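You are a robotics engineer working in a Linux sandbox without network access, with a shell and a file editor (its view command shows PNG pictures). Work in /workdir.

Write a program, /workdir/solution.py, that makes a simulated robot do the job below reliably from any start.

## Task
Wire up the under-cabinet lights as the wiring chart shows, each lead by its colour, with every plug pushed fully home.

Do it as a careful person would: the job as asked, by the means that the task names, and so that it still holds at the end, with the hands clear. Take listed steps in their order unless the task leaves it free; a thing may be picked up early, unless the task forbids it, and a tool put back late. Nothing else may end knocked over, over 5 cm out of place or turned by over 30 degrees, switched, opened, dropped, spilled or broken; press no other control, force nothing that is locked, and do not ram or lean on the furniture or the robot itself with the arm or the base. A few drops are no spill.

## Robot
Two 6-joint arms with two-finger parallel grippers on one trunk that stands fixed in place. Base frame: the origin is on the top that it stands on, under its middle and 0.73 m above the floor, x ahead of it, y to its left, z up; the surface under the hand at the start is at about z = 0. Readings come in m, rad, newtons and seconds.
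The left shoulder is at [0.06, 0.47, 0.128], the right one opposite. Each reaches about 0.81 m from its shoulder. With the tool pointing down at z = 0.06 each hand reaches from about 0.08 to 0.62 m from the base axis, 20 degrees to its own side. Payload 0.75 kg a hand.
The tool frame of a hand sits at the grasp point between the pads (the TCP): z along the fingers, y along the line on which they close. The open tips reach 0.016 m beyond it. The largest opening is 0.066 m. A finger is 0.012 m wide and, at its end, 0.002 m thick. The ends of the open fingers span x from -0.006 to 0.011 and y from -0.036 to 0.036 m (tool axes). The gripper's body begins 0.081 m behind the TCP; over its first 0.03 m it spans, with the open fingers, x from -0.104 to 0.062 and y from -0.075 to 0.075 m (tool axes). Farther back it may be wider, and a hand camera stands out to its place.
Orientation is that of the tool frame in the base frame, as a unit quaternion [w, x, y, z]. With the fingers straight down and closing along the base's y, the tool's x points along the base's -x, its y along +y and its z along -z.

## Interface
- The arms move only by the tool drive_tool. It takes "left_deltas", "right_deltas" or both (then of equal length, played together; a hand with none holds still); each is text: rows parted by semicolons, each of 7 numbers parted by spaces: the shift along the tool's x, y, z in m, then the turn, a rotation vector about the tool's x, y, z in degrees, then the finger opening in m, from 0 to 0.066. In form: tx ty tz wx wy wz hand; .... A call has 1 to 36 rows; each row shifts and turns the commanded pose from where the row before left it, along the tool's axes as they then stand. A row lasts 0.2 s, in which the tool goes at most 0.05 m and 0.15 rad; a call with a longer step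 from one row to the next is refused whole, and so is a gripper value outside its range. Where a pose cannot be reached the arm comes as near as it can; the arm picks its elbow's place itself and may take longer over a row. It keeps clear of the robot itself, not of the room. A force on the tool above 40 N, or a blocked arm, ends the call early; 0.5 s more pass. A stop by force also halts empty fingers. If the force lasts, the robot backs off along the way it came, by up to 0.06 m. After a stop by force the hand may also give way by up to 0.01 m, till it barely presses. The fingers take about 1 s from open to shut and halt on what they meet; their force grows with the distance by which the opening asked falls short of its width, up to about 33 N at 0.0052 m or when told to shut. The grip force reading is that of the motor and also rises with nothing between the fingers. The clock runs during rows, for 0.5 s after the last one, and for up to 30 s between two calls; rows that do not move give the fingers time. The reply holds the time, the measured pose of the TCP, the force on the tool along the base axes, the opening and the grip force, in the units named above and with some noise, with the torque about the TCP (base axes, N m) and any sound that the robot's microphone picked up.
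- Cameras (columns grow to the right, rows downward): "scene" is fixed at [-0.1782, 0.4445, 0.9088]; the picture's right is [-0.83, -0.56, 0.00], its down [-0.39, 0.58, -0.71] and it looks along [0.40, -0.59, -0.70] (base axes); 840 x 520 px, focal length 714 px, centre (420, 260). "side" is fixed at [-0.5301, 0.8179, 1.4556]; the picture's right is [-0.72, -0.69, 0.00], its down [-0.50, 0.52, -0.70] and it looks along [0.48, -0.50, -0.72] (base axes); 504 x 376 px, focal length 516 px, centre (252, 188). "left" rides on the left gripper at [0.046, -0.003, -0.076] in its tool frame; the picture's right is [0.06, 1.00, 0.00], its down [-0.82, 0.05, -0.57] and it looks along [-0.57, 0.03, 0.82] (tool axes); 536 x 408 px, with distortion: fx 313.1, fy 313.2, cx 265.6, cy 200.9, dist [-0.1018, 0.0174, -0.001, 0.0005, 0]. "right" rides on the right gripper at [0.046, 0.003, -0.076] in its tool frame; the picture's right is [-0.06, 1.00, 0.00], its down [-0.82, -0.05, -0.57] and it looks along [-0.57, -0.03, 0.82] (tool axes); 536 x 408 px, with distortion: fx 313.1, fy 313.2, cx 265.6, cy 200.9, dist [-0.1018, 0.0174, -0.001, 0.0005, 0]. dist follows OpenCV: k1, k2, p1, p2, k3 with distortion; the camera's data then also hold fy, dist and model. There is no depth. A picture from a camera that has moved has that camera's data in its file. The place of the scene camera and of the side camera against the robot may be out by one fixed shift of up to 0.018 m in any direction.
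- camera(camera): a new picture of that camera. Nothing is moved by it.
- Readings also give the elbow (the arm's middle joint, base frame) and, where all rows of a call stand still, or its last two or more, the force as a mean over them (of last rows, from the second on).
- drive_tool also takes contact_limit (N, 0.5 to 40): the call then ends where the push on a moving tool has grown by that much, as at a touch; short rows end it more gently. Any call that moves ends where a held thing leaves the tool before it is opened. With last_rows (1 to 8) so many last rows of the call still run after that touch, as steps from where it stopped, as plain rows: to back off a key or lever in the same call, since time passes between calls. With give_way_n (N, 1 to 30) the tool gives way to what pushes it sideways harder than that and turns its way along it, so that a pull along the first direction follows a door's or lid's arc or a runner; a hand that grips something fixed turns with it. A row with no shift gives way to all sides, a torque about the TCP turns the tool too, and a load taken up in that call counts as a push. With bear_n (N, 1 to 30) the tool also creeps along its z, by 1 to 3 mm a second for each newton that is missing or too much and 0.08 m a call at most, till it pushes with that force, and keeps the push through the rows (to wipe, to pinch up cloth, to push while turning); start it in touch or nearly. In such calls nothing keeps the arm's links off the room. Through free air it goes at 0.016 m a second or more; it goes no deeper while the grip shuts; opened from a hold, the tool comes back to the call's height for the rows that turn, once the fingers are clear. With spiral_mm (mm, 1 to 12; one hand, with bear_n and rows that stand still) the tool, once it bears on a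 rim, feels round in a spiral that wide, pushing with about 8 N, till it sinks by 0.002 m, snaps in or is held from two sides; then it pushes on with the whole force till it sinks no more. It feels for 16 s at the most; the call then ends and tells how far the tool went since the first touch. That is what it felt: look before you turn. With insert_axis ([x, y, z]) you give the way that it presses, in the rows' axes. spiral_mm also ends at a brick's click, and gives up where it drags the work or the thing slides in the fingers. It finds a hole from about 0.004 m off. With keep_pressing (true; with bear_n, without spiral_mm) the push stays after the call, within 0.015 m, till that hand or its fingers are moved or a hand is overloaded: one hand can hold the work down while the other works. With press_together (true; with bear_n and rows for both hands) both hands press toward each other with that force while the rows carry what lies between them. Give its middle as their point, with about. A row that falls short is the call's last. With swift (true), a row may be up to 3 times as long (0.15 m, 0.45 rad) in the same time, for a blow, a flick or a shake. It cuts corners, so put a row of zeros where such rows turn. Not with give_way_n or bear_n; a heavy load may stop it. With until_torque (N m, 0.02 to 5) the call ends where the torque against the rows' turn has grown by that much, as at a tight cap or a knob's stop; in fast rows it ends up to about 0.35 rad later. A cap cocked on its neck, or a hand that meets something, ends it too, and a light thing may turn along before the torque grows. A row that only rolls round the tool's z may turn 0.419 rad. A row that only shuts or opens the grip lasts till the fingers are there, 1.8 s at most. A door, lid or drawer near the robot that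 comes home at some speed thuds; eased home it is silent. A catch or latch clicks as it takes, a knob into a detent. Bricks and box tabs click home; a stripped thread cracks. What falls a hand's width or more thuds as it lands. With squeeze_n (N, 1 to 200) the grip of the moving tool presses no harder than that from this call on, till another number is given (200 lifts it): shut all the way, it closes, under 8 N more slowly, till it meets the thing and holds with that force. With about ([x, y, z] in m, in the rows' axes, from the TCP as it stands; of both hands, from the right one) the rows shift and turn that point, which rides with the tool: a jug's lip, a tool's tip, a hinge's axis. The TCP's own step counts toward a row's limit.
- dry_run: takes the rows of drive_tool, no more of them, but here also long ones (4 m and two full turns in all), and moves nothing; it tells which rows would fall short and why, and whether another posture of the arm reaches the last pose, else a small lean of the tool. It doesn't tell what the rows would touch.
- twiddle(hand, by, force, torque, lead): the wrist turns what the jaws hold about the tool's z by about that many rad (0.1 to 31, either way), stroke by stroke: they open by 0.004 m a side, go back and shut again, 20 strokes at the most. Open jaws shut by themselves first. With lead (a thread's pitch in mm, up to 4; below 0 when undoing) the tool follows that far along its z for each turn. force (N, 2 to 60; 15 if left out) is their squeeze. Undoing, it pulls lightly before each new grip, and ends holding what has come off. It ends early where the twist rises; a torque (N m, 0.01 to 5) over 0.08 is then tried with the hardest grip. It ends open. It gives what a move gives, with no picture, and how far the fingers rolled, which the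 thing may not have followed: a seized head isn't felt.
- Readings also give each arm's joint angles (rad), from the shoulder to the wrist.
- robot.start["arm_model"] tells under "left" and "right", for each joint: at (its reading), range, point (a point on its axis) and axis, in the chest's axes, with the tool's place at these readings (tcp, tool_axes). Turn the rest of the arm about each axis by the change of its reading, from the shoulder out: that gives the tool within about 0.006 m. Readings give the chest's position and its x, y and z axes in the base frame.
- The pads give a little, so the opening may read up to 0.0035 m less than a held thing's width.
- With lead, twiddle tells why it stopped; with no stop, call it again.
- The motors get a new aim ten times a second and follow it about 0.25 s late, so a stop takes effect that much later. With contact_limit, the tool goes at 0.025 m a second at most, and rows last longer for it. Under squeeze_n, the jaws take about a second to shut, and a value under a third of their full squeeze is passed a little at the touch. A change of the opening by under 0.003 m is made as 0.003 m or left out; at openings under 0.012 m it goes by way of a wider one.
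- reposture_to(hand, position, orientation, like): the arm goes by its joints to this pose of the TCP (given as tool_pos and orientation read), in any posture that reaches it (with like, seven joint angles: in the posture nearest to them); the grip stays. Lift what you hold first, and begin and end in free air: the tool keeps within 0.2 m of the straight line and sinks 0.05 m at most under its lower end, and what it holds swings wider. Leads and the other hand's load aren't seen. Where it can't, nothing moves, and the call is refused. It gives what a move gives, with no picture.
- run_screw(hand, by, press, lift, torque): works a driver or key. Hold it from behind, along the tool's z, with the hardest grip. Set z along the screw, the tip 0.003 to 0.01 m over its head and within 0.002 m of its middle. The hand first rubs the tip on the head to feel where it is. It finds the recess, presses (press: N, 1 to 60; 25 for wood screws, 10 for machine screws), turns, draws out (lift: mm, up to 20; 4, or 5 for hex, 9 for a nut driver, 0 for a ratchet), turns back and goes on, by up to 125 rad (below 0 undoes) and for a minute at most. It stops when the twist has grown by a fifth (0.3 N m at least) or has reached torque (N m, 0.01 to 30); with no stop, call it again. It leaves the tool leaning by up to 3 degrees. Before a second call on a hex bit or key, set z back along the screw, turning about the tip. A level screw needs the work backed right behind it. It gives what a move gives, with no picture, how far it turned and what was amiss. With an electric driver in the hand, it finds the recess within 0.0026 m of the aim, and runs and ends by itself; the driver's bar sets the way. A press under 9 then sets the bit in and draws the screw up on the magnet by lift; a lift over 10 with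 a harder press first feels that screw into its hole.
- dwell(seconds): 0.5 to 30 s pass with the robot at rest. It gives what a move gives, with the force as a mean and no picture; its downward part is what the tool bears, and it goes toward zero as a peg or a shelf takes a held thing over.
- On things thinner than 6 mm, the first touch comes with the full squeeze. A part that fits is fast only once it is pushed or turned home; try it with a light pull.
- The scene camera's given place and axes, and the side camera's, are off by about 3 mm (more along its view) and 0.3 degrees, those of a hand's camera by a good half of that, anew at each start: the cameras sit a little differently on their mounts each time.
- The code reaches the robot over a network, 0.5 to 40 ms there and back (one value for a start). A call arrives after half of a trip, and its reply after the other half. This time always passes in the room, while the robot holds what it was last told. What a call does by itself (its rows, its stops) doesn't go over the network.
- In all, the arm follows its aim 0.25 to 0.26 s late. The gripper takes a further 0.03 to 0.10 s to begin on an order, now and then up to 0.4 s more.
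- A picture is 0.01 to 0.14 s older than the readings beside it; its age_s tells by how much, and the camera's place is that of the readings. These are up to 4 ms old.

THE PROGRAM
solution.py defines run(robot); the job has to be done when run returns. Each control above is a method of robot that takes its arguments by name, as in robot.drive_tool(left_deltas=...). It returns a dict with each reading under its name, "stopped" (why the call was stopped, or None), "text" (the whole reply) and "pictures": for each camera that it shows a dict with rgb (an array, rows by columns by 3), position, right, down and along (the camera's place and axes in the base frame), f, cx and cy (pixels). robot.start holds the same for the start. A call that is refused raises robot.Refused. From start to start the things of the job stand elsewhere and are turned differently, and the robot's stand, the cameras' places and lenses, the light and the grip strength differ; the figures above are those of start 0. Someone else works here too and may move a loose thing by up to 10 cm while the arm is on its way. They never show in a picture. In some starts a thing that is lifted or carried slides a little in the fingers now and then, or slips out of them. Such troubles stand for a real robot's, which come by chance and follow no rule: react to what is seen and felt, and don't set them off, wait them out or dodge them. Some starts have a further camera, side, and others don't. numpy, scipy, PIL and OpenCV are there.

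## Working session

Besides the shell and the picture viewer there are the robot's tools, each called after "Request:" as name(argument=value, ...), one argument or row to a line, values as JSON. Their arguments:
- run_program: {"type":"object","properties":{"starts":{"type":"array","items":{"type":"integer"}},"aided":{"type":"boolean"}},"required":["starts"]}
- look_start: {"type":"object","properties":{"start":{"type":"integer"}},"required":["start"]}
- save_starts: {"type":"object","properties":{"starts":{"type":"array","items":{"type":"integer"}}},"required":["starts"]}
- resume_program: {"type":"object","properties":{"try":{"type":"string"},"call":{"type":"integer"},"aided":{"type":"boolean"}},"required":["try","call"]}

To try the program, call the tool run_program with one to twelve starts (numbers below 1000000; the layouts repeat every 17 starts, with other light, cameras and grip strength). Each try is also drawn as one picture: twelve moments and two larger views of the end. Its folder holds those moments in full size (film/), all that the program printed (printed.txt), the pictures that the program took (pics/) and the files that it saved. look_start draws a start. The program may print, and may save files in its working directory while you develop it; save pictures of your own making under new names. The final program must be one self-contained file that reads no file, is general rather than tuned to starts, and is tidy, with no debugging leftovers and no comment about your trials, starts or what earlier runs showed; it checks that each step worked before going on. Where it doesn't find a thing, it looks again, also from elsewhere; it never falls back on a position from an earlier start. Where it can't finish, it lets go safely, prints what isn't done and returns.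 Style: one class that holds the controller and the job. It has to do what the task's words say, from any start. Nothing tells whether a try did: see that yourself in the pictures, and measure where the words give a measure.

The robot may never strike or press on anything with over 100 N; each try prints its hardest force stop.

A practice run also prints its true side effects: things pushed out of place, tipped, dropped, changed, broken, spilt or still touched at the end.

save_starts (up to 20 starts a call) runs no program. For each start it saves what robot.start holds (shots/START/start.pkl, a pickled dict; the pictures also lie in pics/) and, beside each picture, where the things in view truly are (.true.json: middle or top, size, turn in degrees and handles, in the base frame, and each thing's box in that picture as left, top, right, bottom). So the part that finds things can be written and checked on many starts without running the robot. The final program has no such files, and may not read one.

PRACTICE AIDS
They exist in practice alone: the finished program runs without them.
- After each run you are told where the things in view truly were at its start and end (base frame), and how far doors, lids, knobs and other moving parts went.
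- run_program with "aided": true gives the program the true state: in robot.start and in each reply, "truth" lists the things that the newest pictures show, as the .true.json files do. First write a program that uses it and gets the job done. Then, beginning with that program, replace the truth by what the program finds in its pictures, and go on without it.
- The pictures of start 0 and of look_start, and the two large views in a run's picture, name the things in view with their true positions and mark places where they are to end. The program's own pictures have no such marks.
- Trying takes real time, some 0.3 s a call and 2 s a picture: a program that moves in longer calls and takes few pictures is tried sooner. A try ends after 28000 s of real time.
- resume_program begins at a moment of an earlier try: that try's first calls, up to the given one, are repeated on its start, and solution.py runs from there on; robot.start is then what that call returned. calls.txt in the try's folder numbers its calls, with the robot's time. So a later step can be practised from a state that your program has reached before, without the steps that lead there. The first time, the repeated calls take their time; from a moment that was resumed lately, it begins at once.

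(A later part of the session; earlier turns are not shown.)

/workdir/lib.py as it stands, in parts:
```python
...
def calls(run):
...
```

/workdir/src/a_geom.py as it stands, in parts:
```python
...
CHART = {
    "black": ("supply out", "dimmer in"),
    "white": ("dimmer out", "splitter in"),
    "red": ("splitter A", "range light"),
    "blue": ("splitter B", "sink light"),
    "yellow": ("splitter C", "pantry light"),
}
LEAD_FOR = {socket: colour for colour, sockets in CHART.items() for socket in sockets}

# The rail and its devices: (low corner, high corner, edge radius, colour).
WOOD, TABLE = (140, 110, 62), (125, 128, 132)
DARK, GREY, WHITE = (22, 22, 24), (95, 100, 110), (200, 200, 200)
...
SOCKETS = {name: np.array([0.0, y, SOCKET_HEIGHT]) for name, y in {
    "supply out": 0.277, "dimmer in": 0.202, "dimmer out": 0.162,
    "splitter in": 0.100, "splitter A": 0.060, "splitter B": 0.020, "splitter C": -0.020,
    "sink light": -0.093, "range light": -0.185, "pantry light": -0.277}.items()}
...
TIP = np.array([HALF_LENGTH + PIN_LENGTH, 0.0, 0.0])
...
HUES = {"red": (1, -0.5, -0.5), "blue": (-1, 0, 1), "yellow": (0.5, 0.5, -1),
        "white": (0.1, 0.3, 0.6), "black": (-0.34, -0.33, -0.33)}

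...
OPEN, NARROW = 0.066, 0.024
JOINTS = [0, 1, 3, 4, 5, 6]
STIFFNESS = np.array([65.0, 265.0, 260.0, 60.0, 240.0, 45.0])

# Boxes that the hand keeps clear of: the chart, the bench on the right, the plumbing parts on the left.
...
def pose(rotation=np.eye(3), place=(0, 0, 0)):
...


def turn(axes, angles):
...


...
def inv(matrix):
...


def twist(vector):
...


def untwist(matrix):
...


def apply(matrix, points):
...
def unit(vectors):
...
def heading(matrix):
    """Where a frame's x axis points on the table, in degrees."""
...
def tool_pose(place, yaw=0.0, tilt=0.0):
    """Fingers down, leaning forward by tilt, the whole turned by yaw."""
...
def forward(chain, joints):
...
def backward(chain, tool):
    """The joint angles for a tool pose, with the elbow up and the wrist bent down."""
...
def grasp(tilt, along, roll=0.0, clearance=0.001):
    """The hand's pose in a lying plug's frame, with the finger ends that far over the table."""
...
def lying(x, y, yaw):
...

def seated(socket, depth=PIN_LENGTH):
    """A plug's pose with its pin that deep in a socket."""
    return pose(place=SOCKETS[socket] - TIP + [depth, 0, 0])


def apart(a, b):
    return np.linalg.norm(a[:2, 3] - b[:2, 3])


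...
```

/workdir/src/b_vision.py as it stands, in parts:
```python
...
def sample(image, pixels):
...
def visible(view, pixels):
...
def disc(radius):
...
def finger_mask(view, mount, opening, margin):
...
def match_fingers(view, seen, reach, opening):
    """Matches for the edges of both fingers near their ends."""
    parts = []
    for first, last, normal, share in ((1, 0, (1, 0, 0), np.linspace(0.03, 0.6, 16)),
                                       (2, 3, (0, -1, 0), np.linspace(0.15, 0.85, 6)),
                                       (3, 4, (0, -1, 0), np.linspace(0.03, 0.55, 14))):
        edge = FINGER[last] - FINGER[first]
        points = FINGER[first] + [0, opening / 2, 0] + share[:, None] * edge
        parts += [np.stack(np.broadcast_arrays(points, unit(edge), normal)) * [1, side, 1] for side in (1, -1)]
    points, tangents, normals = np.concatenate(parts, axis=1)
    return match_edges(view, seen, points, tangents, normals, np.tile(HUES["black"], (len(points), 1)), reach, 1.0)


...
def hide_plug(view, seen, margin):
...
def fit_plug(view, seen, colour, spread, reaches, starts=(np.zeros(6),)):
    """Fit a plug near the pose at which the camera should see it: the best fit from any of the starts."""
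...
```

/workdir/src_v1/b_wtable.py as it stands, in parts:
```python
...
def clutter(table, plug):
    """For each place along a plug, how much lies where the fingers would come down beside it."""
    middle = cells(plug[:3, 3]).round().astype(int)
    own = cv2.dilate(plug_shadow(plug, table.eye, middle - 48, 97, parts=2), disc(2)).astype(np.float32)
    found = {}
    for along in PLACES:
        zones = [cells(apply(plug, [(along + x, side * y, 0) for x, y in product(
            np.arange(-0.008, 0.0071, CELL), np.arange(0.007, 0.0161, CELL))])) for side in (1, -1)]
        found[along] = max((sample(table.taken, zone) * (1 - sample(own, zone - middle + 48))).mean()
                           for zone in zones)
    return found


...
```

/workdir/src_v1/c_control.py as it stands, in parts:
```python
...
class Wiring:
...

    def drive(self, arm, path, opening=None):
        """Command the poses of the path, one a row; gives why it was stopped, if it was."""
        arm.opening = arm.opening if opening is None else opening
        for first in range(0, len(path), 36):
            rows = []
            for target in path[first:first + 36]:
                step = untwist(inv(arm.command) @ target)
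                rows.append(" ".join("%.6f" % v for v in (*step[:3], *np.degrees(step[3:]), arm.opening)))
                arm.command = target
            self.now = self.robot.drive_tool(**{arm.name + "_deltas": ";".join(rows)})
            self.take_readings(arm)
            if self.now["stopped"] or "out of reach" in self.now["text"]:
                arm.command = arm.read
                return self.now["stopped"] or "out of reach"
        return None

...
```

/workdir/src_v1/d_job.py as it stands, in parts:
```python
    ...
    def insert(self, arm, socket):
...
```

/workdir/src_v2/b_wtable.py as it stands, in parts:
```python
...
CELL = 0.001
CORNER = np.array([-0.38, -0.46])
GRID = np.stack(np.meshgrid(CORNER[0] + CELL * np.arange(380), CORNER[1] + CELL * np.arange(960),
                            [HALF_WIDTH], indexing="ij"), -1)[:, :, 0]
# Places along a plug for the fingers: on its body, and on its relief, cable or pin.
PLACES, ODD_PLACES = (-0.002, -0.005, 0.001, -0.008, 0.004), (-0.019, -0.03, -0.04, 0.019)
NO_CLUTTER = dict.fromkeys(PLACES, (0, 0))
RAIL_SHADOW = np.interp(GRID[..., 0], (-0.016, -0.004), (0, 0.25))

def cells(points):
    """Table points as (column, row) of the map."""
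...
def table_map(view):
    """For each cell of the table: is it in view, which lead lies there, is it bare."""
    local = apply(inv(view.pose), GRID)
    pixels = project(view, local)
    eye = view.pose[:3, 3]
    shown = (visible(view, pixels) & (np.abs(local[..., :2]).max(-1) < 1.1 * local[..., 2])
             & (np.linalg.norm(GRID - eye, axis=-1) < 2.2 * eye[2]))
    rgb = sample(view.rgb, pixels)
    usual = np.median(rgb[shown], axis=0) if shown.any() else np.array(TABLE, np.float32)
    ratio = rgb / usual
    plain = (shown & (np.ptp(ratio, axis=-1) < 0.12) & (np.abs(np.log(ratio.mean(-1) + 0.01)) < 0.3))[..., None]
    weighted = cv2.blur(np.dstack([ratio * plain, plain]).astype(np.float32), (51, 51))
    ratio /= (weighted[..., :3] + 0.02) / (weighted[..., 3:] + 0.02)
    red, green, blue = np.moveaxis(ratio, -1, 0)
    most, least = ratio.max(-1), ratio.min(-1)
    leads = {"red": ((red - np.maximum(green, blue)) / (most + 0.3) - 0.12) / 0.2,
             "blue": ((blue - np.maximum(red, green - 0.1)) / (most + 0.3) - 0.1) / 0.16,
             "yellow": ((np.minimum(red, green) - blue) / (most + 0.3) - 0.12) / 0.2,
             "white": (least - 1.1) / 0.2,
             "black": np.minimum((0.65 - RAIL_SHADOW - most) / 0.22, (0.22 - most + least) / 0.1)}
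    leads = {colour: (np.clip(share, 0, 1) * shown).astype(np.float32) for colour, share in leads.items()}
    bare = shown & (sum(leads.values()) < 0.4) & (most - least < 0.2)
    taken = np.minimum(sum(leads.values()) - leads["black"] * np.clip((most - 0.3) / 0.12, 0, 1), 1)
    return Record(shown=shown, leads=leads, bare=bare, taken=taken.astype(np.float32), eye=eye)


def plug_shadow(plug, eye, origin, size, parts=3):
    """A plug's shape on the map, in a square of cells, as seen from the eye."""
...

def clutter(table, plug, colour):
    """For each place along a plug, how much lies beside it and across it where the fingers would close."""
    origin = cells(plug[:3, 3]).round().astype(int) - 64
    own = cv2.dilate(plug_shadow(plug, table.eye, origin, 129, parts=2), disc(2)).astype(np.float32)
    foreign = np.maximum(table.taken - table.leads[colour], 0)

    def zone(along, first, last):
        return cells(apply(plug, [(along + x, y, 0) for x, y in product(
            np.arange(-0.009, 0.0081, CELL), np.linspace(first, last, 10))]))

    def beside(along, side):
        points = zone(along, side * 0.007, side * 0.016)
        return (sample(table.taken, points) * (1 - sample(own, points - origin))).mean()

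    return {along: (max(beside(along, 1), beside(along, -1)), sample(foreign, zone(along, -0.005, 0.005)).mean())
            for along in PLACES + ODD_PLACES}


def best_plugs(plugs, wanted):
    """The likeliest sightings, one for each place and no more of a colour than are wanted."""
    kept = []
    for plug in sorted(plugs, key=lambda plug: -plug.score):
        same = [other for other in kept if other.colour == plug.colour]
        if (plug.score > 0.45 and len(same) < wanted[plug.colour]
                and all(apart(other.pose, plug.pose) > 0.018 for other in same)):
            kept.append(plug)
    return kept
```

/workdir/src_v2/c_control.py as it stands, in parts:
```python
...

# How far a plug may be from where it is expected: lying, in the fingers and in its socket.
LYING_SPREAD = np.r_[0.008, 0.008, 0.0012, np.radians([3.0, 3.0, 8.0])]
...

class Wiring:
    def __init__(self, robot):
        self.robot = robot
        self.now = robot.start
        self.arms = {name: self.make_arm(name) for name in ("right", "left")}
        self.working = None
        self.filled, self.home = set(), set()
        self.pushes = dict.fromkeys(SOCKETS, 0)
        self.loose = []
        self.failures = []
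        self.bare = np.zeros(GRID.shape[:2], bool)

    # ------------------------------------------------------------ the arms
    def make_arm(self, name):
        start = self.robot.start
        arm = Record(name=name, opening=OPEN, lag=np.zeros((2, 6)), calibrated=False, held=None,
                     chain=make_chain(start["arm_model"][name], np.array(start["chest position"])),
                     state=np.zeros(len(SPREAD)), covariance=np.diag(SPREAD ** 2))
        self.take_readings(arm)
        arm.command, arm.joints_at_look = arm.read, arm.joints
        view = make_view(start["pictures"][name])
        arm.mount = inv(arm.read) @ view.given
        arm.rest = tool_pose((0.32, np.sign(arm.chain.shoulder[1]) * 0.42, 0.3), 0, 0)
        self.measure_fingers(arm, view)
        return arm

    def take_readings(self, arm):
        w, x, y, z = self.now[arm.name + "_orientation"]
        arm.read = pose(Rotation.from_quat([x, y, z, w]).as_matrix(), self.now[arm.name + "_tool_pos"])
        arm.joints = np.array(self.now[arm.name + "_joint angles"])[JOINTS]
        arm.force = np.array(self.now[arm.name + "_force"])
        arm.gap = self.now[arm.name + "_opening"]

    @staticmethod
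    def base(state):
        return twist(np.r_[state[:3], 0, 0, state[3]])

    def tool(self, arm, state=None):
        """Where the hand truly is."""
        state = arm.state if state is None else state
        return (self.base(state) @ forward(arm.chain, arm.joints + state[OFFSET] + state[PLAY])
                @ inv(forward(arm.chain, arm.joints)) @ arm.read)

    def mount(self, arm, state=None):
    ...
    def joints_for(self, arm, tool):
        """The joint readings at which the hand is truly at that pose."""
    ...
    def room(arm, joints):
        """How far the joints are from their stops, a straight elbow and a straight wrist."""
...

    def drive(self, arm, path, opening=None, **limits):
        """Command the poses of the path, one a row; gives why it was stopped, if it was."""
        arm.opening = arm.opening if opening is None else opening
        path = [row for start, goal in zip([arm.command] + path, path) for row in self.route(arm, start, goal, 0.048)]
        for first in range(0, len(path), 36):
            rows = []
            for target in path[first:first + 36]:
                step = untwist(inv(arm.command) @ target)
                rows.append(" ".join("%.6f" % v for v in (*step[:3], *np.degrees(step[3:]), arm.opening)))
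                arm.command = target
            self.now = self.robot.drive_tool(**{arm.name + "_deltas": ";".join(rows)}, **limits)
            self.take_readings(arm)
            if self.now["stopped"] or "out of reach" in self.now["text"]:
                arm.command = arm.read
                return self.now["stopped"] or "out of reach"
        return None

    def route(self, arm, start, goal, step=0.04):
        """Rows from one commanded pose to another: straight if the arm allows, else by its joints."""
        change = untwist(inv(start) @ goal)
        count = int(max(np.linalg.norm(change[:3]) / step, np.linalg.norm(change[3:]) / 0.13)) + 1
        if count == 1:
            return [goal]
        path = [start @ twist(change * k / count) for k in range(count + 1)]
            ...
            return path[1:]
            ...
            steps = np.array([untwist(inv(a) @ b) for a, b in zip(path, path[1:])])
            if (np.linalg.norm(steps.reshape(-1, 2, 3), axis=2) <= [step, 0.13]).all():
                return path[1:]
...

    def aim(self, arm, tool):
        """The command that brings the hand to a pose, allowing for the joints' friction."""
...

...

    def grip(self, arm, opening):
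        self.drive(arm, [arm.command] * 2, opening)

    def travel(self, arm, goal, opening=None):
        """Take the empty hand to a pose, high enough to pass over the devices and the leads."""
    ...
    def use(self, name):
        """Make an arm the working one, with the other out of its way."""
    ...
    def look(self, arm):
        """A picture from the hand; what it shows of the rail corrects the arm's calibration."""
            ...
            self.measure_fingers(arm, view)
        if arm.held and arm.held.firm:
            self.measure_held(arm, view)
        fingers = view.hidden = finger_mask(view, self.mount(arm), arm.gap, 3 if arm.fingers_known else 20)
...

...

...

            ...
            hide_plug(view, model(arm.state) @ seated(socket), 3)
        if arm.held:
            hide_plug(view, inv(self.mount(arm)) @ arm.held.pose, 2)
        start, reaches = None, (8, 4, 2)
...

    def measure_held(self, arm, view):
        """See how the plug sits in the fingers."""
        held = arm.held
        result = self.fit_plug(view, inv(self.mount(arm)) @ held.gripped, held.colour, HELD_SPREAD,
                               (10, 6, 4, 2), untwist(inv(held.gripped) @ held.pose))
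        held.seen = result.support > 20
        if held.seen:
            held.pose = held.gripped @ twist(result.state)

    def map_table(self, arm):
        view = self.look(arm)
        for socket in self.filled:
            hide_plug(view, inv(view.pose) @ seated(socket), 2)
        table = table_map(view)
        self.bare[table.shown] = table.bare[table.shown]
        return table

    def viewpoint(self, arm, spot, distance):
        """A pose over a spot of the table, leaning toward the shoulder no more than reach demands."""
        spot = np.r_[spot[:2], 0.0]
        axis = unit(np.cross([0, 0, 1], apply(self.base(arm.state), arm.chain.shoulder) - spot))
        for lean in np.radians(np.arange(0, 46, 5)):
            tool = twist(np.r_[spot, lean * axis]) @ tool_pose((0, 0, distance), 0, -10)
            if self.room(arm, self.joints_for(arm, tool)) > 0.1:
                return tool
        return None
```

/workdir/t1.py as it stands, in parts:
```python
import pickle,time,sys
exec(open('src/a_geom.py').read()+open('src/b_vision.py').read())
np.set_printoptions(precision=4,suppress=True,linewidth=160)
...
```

```bash
cd /workdir && python3 - <<'E'
import re
# ---------------- geometry
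s=open('src/a_geom.py').read()
s=s.replace('''LEAD_FOR = {socket: colour for colour, sockets in CHART.items() for socket in sockets}
''','''LEAD_FOR = {socket: colour for colour, sockets in CHART.items() for socket in sockets}
# The length of each lead, between the middles of its plugs.
LEAD_LENGTH = {"black": 0.258, "white": 0.258, "red": 0.382, "blue": 0.382, "yellow": 0.382}
''')
s=s.replace('''"white": (0.1, 0.3, 0.6), "black": (-0.34, -0.33, -0.33)}''','''"white": (0.1, 0.3, 0.6), "black": (-0.8, -0.5, 0.3)}
DARKNESS = (-0.34, -0.33, -0.33)''')
s=s.replace('''STIFFNESS = np.array([65.0, 265.0, 260.0, 60.0, 240.0, 45.0])
''','''# How stiff the joints are, in N m per rad, and how far friction makes them trail their commands.
STIFFNESS = np.array([65.0, 265.0, 260.0, 60.0, 240.0, 45.0])
FRICTION = np.array([0.0035, 0.013, 0.0065, 0.0035, 0.0035, 0.0035])
''')
s=s.replace('''def seated(socket, depth''','''def upright(plug):
    """A plug's pose without its roll, which the fingers take out as they close."""
    return pose(turn("ZY", [heading(plug), -np.degrees(np.arcsin(plug[2, 0]))]), plug[:3, 3])


def seated(socket, depth''')
s=s.replace('''def apart(a, b):''','''def in_loop(place, colour, margin):
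    """Is a place on the table within that margin of where a lead hangs once it is plugged in?"""
    left, right = (SOCKETS[socket][1] for socket in CHART[colour])
    depth = 0.036 + np.sqrt((LEAD_LENGTH[colour] / 2 - 0.023) ** 2 - ((left - right) / 2) ** 2)
    return place[0] > -depth - margin and right - margin < place[1] < left + margin


def apart(a, b):''')
open('src/a_geom.py','w').write(s)
s=open('src/b_vision.py').read()
s=s.replace('''np.tile(HUES["black"], (len(points), 1)), reach, 1.0)''','''np.tile(DARKNESS, (len(points), 1)), reach, 1.0)''')
open('src/b_vision.py','w').write(s)
# ---------------- table
s=open('src/b_wtable.py').read()
s=s.replace('CORNER = np.array([-0.38, -0.46])','CORNER = np.array([-0.45, -0.42])').replace('np.arange(380)','np.arange(450)').replace('np.arange(960)','np.arange(920)')
s=s.replace('''# Places along a plug for the fingers: on its body, and on its relief, cable or pin.
PLACES, ODD_PLACES = (-0.002, -0.005, 0.001, -0.008, 0.004), (-0.019, -0.03, -0.04, 0.019)
''','''# Places along a plug's body for the fingers, the best first.
PLACES = (-0.002, -0.005, 0.001, -0.008, 0.004)
''')
s=s.replace('''RAIL_SHADOW = ''','''STRIDE = 0.004
RAIL_SHADOW = ''')
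s=s.replace('''    shown = (visible(view, pixels) & (np.abs(local[..., :2]).max(-1) < 1.1 * local[..., 2])
             & (np.linalg.norm(GRID - eye, axis=-1) < 2.2 * eye[2]))
''','''    distance = np.linalg.norm(GRID - eye, axis=-1)
    shown = visible(view, pixels) & (np.abs(local[..., :2]).max(-1) < 1.1 * local[..., 2]) & (distance < 2.2 * eye[2])
''')
s=s.replace('''    return Record(shown=shown, leads=leads, bare=bare, taken=taken.astype(np.float32), eye=eye)
''','''    return Record(shown=shown, leads=leads, bare=bare, taken=taken.astype(np.float32), eye=eye,
                  distance=np.where(shown, distance, np.inf))


def blank_map():
    blank = np.zeros(GRID.shape[:2], np.float32)
    return Record(leads={colour: blank.copy() for colour in CHART}, taken=blank + 0.03, distance=blank + np.inf)


def merge(known, table):
    """Enter into the known map what a new one shows from nearer."""
    nearer = table.distance < known.distance
    for old, new in [(known.taken, table.taken), (known.distance, table.distance),
                     *((known.leads[colour], table.leads[colour]) for colour in CHART)]:
        old[nearer] = new[nearer]


def cover(layer, frame, xs, ys):
    """The mean of a layer of the map over a rectangle in a frame."""
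    points = np.stack(np.meshgrid(np.linspace(*xs, 18), np.linspace(*ys, 12), [0.0]), -1).reshape(-1, 3)
    return sample(layer, cells(apply(frame, points))).mean()
''')
a=s.index('def clutter('); b=s.index('def best_plugs(')
s=s[:a]+'''def clutter(table, plug, colour):
    """For each place along a plug, how much lies beside it and across it where the fingers would close."""
    middle = cells(plug[:3, 3]).round().astype(int)
    own = plug_shadow(plug, table.eye, (0, 0), middle.max() + 40, parts=2)
    own = cv2.dilate(own, disc(2)).astype(np.float32)
    foreign = np.maximum(table.taken - table.leads[colour], 0)
    others = table.taken * (1 - sample(own, cells(GRID)))
    return {along: (max(cover(others, plug, (along - 0.009, along + 0.008), (side * 0.007, side * 0.016))
                        for side in (1, -1)),
                    cover(foreign, plug, (along - 0.014, along + 0.008), (-0.006, 0.006))) for along in PLACES}


def trace_cable(layer, plug, length):
    """Frames along a plug's cable, a stride apart and facing the plug, as far as the map shows it."""
    layer = cv2.GaussianBlur(layer, (0, 0), 1)
    bends = np.radians(np.arange(-40, 41, 5))
    point, angle = apply(plug, [-TIP[0], 0, 0])[:2], np.radians(heading(plug)) + np.pi
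    frames, unseen = [], 0
    while TIP[0] + STRIDE * len(frames) < length and unseen < 6:
        rays = np.column_stack([np.cos(angle + bends), np.sin(angle + bends)])
        scores = sample(layer, cells(point + STRIDE * np.arange(1, 4)[:, None, None] * rays)).mean(0) - 0.2 * bends ** 2
        best = scores.argmax() if scores.max() > 0.2 else len(bends) // 2
        unseen = 0 if scores.max() > 0.2 else unseen + 1
        point, angle = point + STRIDE * rays[best], angle + bends[best]
        frames.append(lying(*point, np.degrees(angle) - 180))
    return frames[:len(frames) - unseen]


'''+s[b:]
s=s.replace('''    middle = cells(plug[:3, 3]).round().astype(int)
    own = plug_shadow(plug, table.eye, (0, 0), middle.max() + 40, parts=2)
    own = cv2.dilate(own, disc(2)).astype(np.float32)
    foreign = np.maximum(table.taken - table.leads[colour], 0)
    others = table.taken * (1 - sample(own, cells(GRID)))
''','''    own = plug_shadow(plug, table.eye, (0, 0), GRID.shape[1], parts=2)[:len(GRID)]
    others = table.taken * (1 - cv2.dilate(own, disc(2)))
    foreign = np.maximum(table.taken - table.leads[colour], 0)
''')
open('src/b_wtable.py','w').write(s)

# ---------------- control
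s=open('src/c_control.py').read()
a=s.index('# How far a plug may be from'); b=s.index('class Wiring:')
s=s[:a]+'''# How far a plug may be from where it is expected: flat on the table, propped up by a cable, in the
# fingers and in its socket; and the poses from which to search for a propped or a slipped one.
LYING_SPREAD = np.r_[0.008, 0.008, 0.0012, np.radians([3.0, 3.0, 8.0])]
PROPPED_SPREAD = np.r_[0.006, 0.006, 0.012, np.radians([25.0, 20.0, 8.0])]
HELD_SPREAD = np.r_[0.003, 0.001, 0.002, np.radians([0.7, 3.0, 0.7])]
SEATED_SPREAD = np.r_[0.004, 0.001, 0.0005, np.radians([2.0, 1.5, 3.0])]
PROPPED = [np.array([0, 0, z, roll, pitch, 0])
           for z, roll, pitch in product((0, 0.005, 0.011, 0.018, 0.026), (0, -0.5, 0.5), (0, -0.35, 0.35))]
SLIPPED = [np.array([x, 0, z, 0, pitch, 0])
           for x, z, pitch in product((0, -0.004, 0.004), (0, -0.004, 0.004), (0, -0.15, 0.15, -0.3, 0.3))]
# A carried lead has caught when the arm's soft first joint trails by so many rad, or at this force.
SNAG_LAG, SNAG_FORCE = 0.04, 28
# Where to look for loose plugs: x, y and how late to try the place.
STATIONS = ([(-0.19, y, 0.0) for y in np.linspace(-0.27, 0.33, 5)]
            + [(-0.11, y, 0.5) for y in (-0.28, -0.195, -0.045, 0.105, 0.255)]
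            + [(-0.27, y, 0.8) for y in np.linspace(-0.1, 0.33, 4)] + [(-0.17, 0.41, 2.0)])
# Grasps of a plug, low or clear of a cable on the table, and grasps of a cable; each with its cost.
PLUG_GRASPS = [Record(hold=grasp(tilt, along, 0, 0.0045 if high else 0.001), along=along, high=high,
                      cost=abs(tilt - 25) / 25 + 40 * abs(along - PLACES[0]))
               for tilt, along, high in product((25, 20, 30, 15, 35, 10, 40), PLACES, (False, True))]
CABLE_GRASPS = [Record(hold=pose(turn("z", yaw)) @ grasp(tilt, 0, roll, 0), along=0, high=False,
                       cost=abs(tilt) / 40 + abs(roll) / 20)
                for tilt, roll, yaw in product((0, 20, -20), (0, 20, -20), (0, 180))]
MARGIN = 0.003
# The farthest that a command may lie beyond the hand before the arm counts as blocked.
REACH_BEYOND = 0.057
# Turns about the pin, in rad, that keep a plug from jamming.
ROCKING = np.radians(1.8) * np.repeat([(0, 0, 0), (0, 0, 1), (0, 0, -1), (0, 1, 0), (0, -1, 0), (0, 0, 0)], 2, axis=0)


'''+s[b:]
s=s.replace('''        self.pushes = dict.fromkeys(SOCKETS, 0)
        self.loose = []
        self.failures = []
        self.bare = np.zeros(GRID.shape[:2], bool)
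''','''        self.pushes = {socket: [] for socket in SOCKETS}
        self.draws = dict.fromkeys(CHART, 0)
        self.loose = []
        self.failures = []
        self.table = blank_map()
''')
s=s.replace('lag=np.zeros((2, 6))','sag=np.zeros(6)')
s=s.replace('def drive(self, arm, path, opening=None, **limits):','def drive(self, arm, path, opening=None):').replace('''";".join(rows)}, **limits)''','''";".join(rows)})''')
s=s.replace('''        change = untwist(inv(start) @ goal)
        count = int(max(np.linalg.norm(change[:3]) / step, np.linalg.norm(change[3:]) / 0.13)) + 1
''','''        limits = step, min(6 * step, 0.13)
        change = untwist(inv(start) @ goal)
        count = int((np.linalg.norm(change.reshape(2, 3), axis=1) / limits).max()) + 1
''').replace('<= [step, 0.13]).all()','<= limits).all()')
a=s.index('    def aim(self'); b=s.index('    def grip(self')
s=s[:a]+'''    def path_through(self, arm, tools, step):
        """The poses, as the joints will read them, from the present one through the given ones."""
        path = [arm.read]
        for tool in tools:
            path += self.route(arm, path[-1], forward(arm.chain, self.joints_for(arm, tool)), step)
        return path

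    def follow(self, arm, path, opening=None, free=True):
        """Go along a path, each joint's command leading it by what its sag and friction take."""
        path = path[1:-1] + self.route(arm, path[-2], path[-1], 0.012)
        passed = backward(arm.chain, arm.read)
        sides = np.clip((backward(arm.chain, arm.command) - passed - arm.sag) / FRICTION, -1, 1)
        commands = []
        for target in path:
            joints = backward(arm.chain, target)
            moving = np.abs(joints - passed) > 0.001
            sides, passed = np.where(moving, np.sign(joints - passed), sides), np.where(moving, joints, passed)
            commands.append(forward(arm.chain, joints + arm.sag + sides * FRICTION))
        stopped = self.drive(arm, commands + commands[-1:], opening)
        if stopped:
            raise RuntimeError(stopped)
        if free:
            short = np.clip(joints - backward(arm.chain, arm.read), -0.015, 0.015)
            arm.sag = np.clip(arm.sag + 0.6 * short, -0.025, 0.025)

    def move(self, arm, *tools, opening=None, step=0.04, free=True):
        self.follow(arm, self.path_through(arm, tools, step), opening, free)

    def settle(self, arm, tool, tolerance, opening=None):
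        """Move gently to a pose, and again while the hand is off it by more than the tolerance."""
        for _ in range(3):
            self.move(arm, tool, opening=opening, step=0.008)
            if np.linalg.norm((self.tool(arm) - tool)[:3, 3]) < tolerance:
                break

    def haul(self, arm, *tools):
        """Move a held lead in short stretches, giving way if it catches; tells whether it got there."""
        path = self.path_through(arm, tools, 0.03)
        for stretch in range(1, len(path)):
            self.follow(arm, [arm.read, path[stretch]])
            lag = backward(arm.chain, arm.command) - arm.joints
            if abs(lag[0]) > SNAG_LAG or np.linalg.norm(arm.force) > SNAG_FORCE:
                arm.sag[0] = 0
                self.follow(arm, [arm.read, path[max(stretch - 2, 0)]], free=False)
                return False
        return True

'''+s[b:]
s=s.replace('''        if arm.held and arm.held.firm:
''','''        if arm.held:
''')
a=s.index('    @staticmethod\n    def fit_plug'); b=s.index('    def viewpoint(')
s=s[:a]+'''    def measure_held(self, arm, view):
        """See how the plug sits in the fingers; a poor match leaves what is known as it is."""
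        held = arm.held
        if held.colour == "black":
            view.hidden = finger_mask(view, self.mount(arm), arm.gap, 0)
        seen = inv(self.mount(arm)) @ held.gripped
        for starts, spread, least in (([untwist(inv(held.gripped) @ held.pose)], HELD_SPREAD, 22),
                                      (SLIPPED, 2 * HELD_SPREAD, 38)):
            result = fit_plug(view, seen, held.colour, spread, (8, 5, 3, 2), starts)
            if result.share > 0.78 and result.support > least or result.support > 80 and starts is SLIPPED:
                held.pose = held.gripped @ twist(result.state)
                return

    def look_down(self, spot, distance):
        """Map the table round a spot from above, with whichever hand gets there."""
        for arm in (self.working, *self.arms.values()):
            if self.viewpoint(arm, spot, distance) is not None:
                self.use(arm.name)
                self.travel(arm, self.viewpoint(arm, spot, distance), OPEN)
                break
        view = self.look(self.working)
        for socket in self.filled:
            hide_plug(view, inv(view.pose) @ seated(socket), 2)
        table = table_map(view)
        merge(self.table, table)
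        return table

'''+s[b:]
s=s.replace('''        """A pose over a spot of the table, leaning toward the shoulder no more than reach demands."""
        spot = np.r_[spot[:2], 0.0]
        axis = unit(np.cross([0, 0, 1], apply(self.base(arm.state), arm.chain.shoulder) - spot))
        for lean in np.radians(np.arange(0, 46, 5)):
            tool = twist(np.r_[spot, lean * axis]) @ tool_pose((0, 0, distance), 0, -10)
            if self.room(arm, self.joints_for(arm, tool)) > 0.1:
                return tool
        return None
''','''        """A pose over a spot of the table, leaning toward the shoulder no more than reach demands."""
        spot = np.r_[np.clip(spot[:2], (-0.33, -0.28), (-0.06, 0.42)), 0.0]
        outward = spot[:2] - apply(self.base(arm.state), arm.chain.shoulder)[:2]
        spot[:2] += unit(outward) * max(0.22 - np.linalg.norm(outward), 0)
        axis = unit(np.cross(np.r_[outward, 0], [0, 0, 1]))
        for lean in np.radians(np.arange(0, 46, 5)):
            tool = twist(np.r_[spot, lean * axis]) @ tool_pose((0, 0, distance), 0, -10)
            if self.room(arm, self.joints_for(arm, tool)) > 0.15:
                return tool
        return None
''')
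open('src/c_control.py','w').write(s)
E
./rg.sh 008_start1 850 857 | head; grep -n "out of reach" runs/008_start1/log.txt | head -3 | cut -c1-400; python3 - <<'E'
import sys; sys.path.insert(0,'/workdir')
from lib import *
L=calls('008_start1')
for i in range(850,860):
    if 'out of reach' in L[i][2]['text']: print(i,L[i][2]['text']); print(L[i-1][2]['text'][-300:]); print(L[i][1])
E
```

```text
850 look r 1 sh 0.83 sup 118 so 1
851 move r to [-190.0 -120.0 180.0] err [-3.9 -1.3 -1.8] F [6.4 4.1 0.5] gap 0.0660
852 look r 1 sh 0.78 sup 102 so 0
853 move r to [-190.0 -270.0 180.0] err [-1.9 -0.1 -1.0] F [ 2.1 0. -1.5] gap 0.0660
854 look r 1 sh 0.75 sup 73 so 0
855 TROUBLE in move out of reach
856 move r to [-200.1 300.4 177.3] err [-12.5 5.8 4.7] F [ 5. 12.3 3.7] gap 0.0660
857 look r 1 sh 0.75 sup 71 so 0
948:   call 855 drive_tool {} None ['right hand out of reach, approached as far as the arm can: row 18 (row 18: the arm is stretched; short by 0.021 m and 0.0 rad)']
949:855 TROUBLE in move out of reachTraceback (most recent call last):
  File "<stdin>", line 2, in <module>
  File "/workdir/lib.py", line 3, in <module>
    exec(compile(''.join(open(_f).read() for _f in sorted(glob.glob('/workdir/src/[a-y]_*.py'))),'/workdir/solution.py','exec'))
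    ~~~~^^^^^^^^^^^^^^^^^^^^^^^^^^^^^^^^^^^^^^^^^^^^^^^^^^^^^^^^^^^^^^^^^^^^^^^^^^^^^^^^^^^^^^^^^^^^^^^^^^^^^^^^^^^^^^^^^^^^^^^^
  File "/workdir/solution.py", line 784, in <module>
                for target in path[first:first + 36]:
    ...<645 lines>...
    
  File "/workdir/solution.py", line 1110, in Wiring
    gripped = inv(hold) @ twist(untwist(hold @ inv(self.tool(arm)) @ measured) * [1, 0, 1, 0, 1, 0])
                                             ^^^^^^^^^^^
NameError: name 'FIRM_GRASPS' is not defined. Did you mean: 'PLUG_GRASPS'?
```

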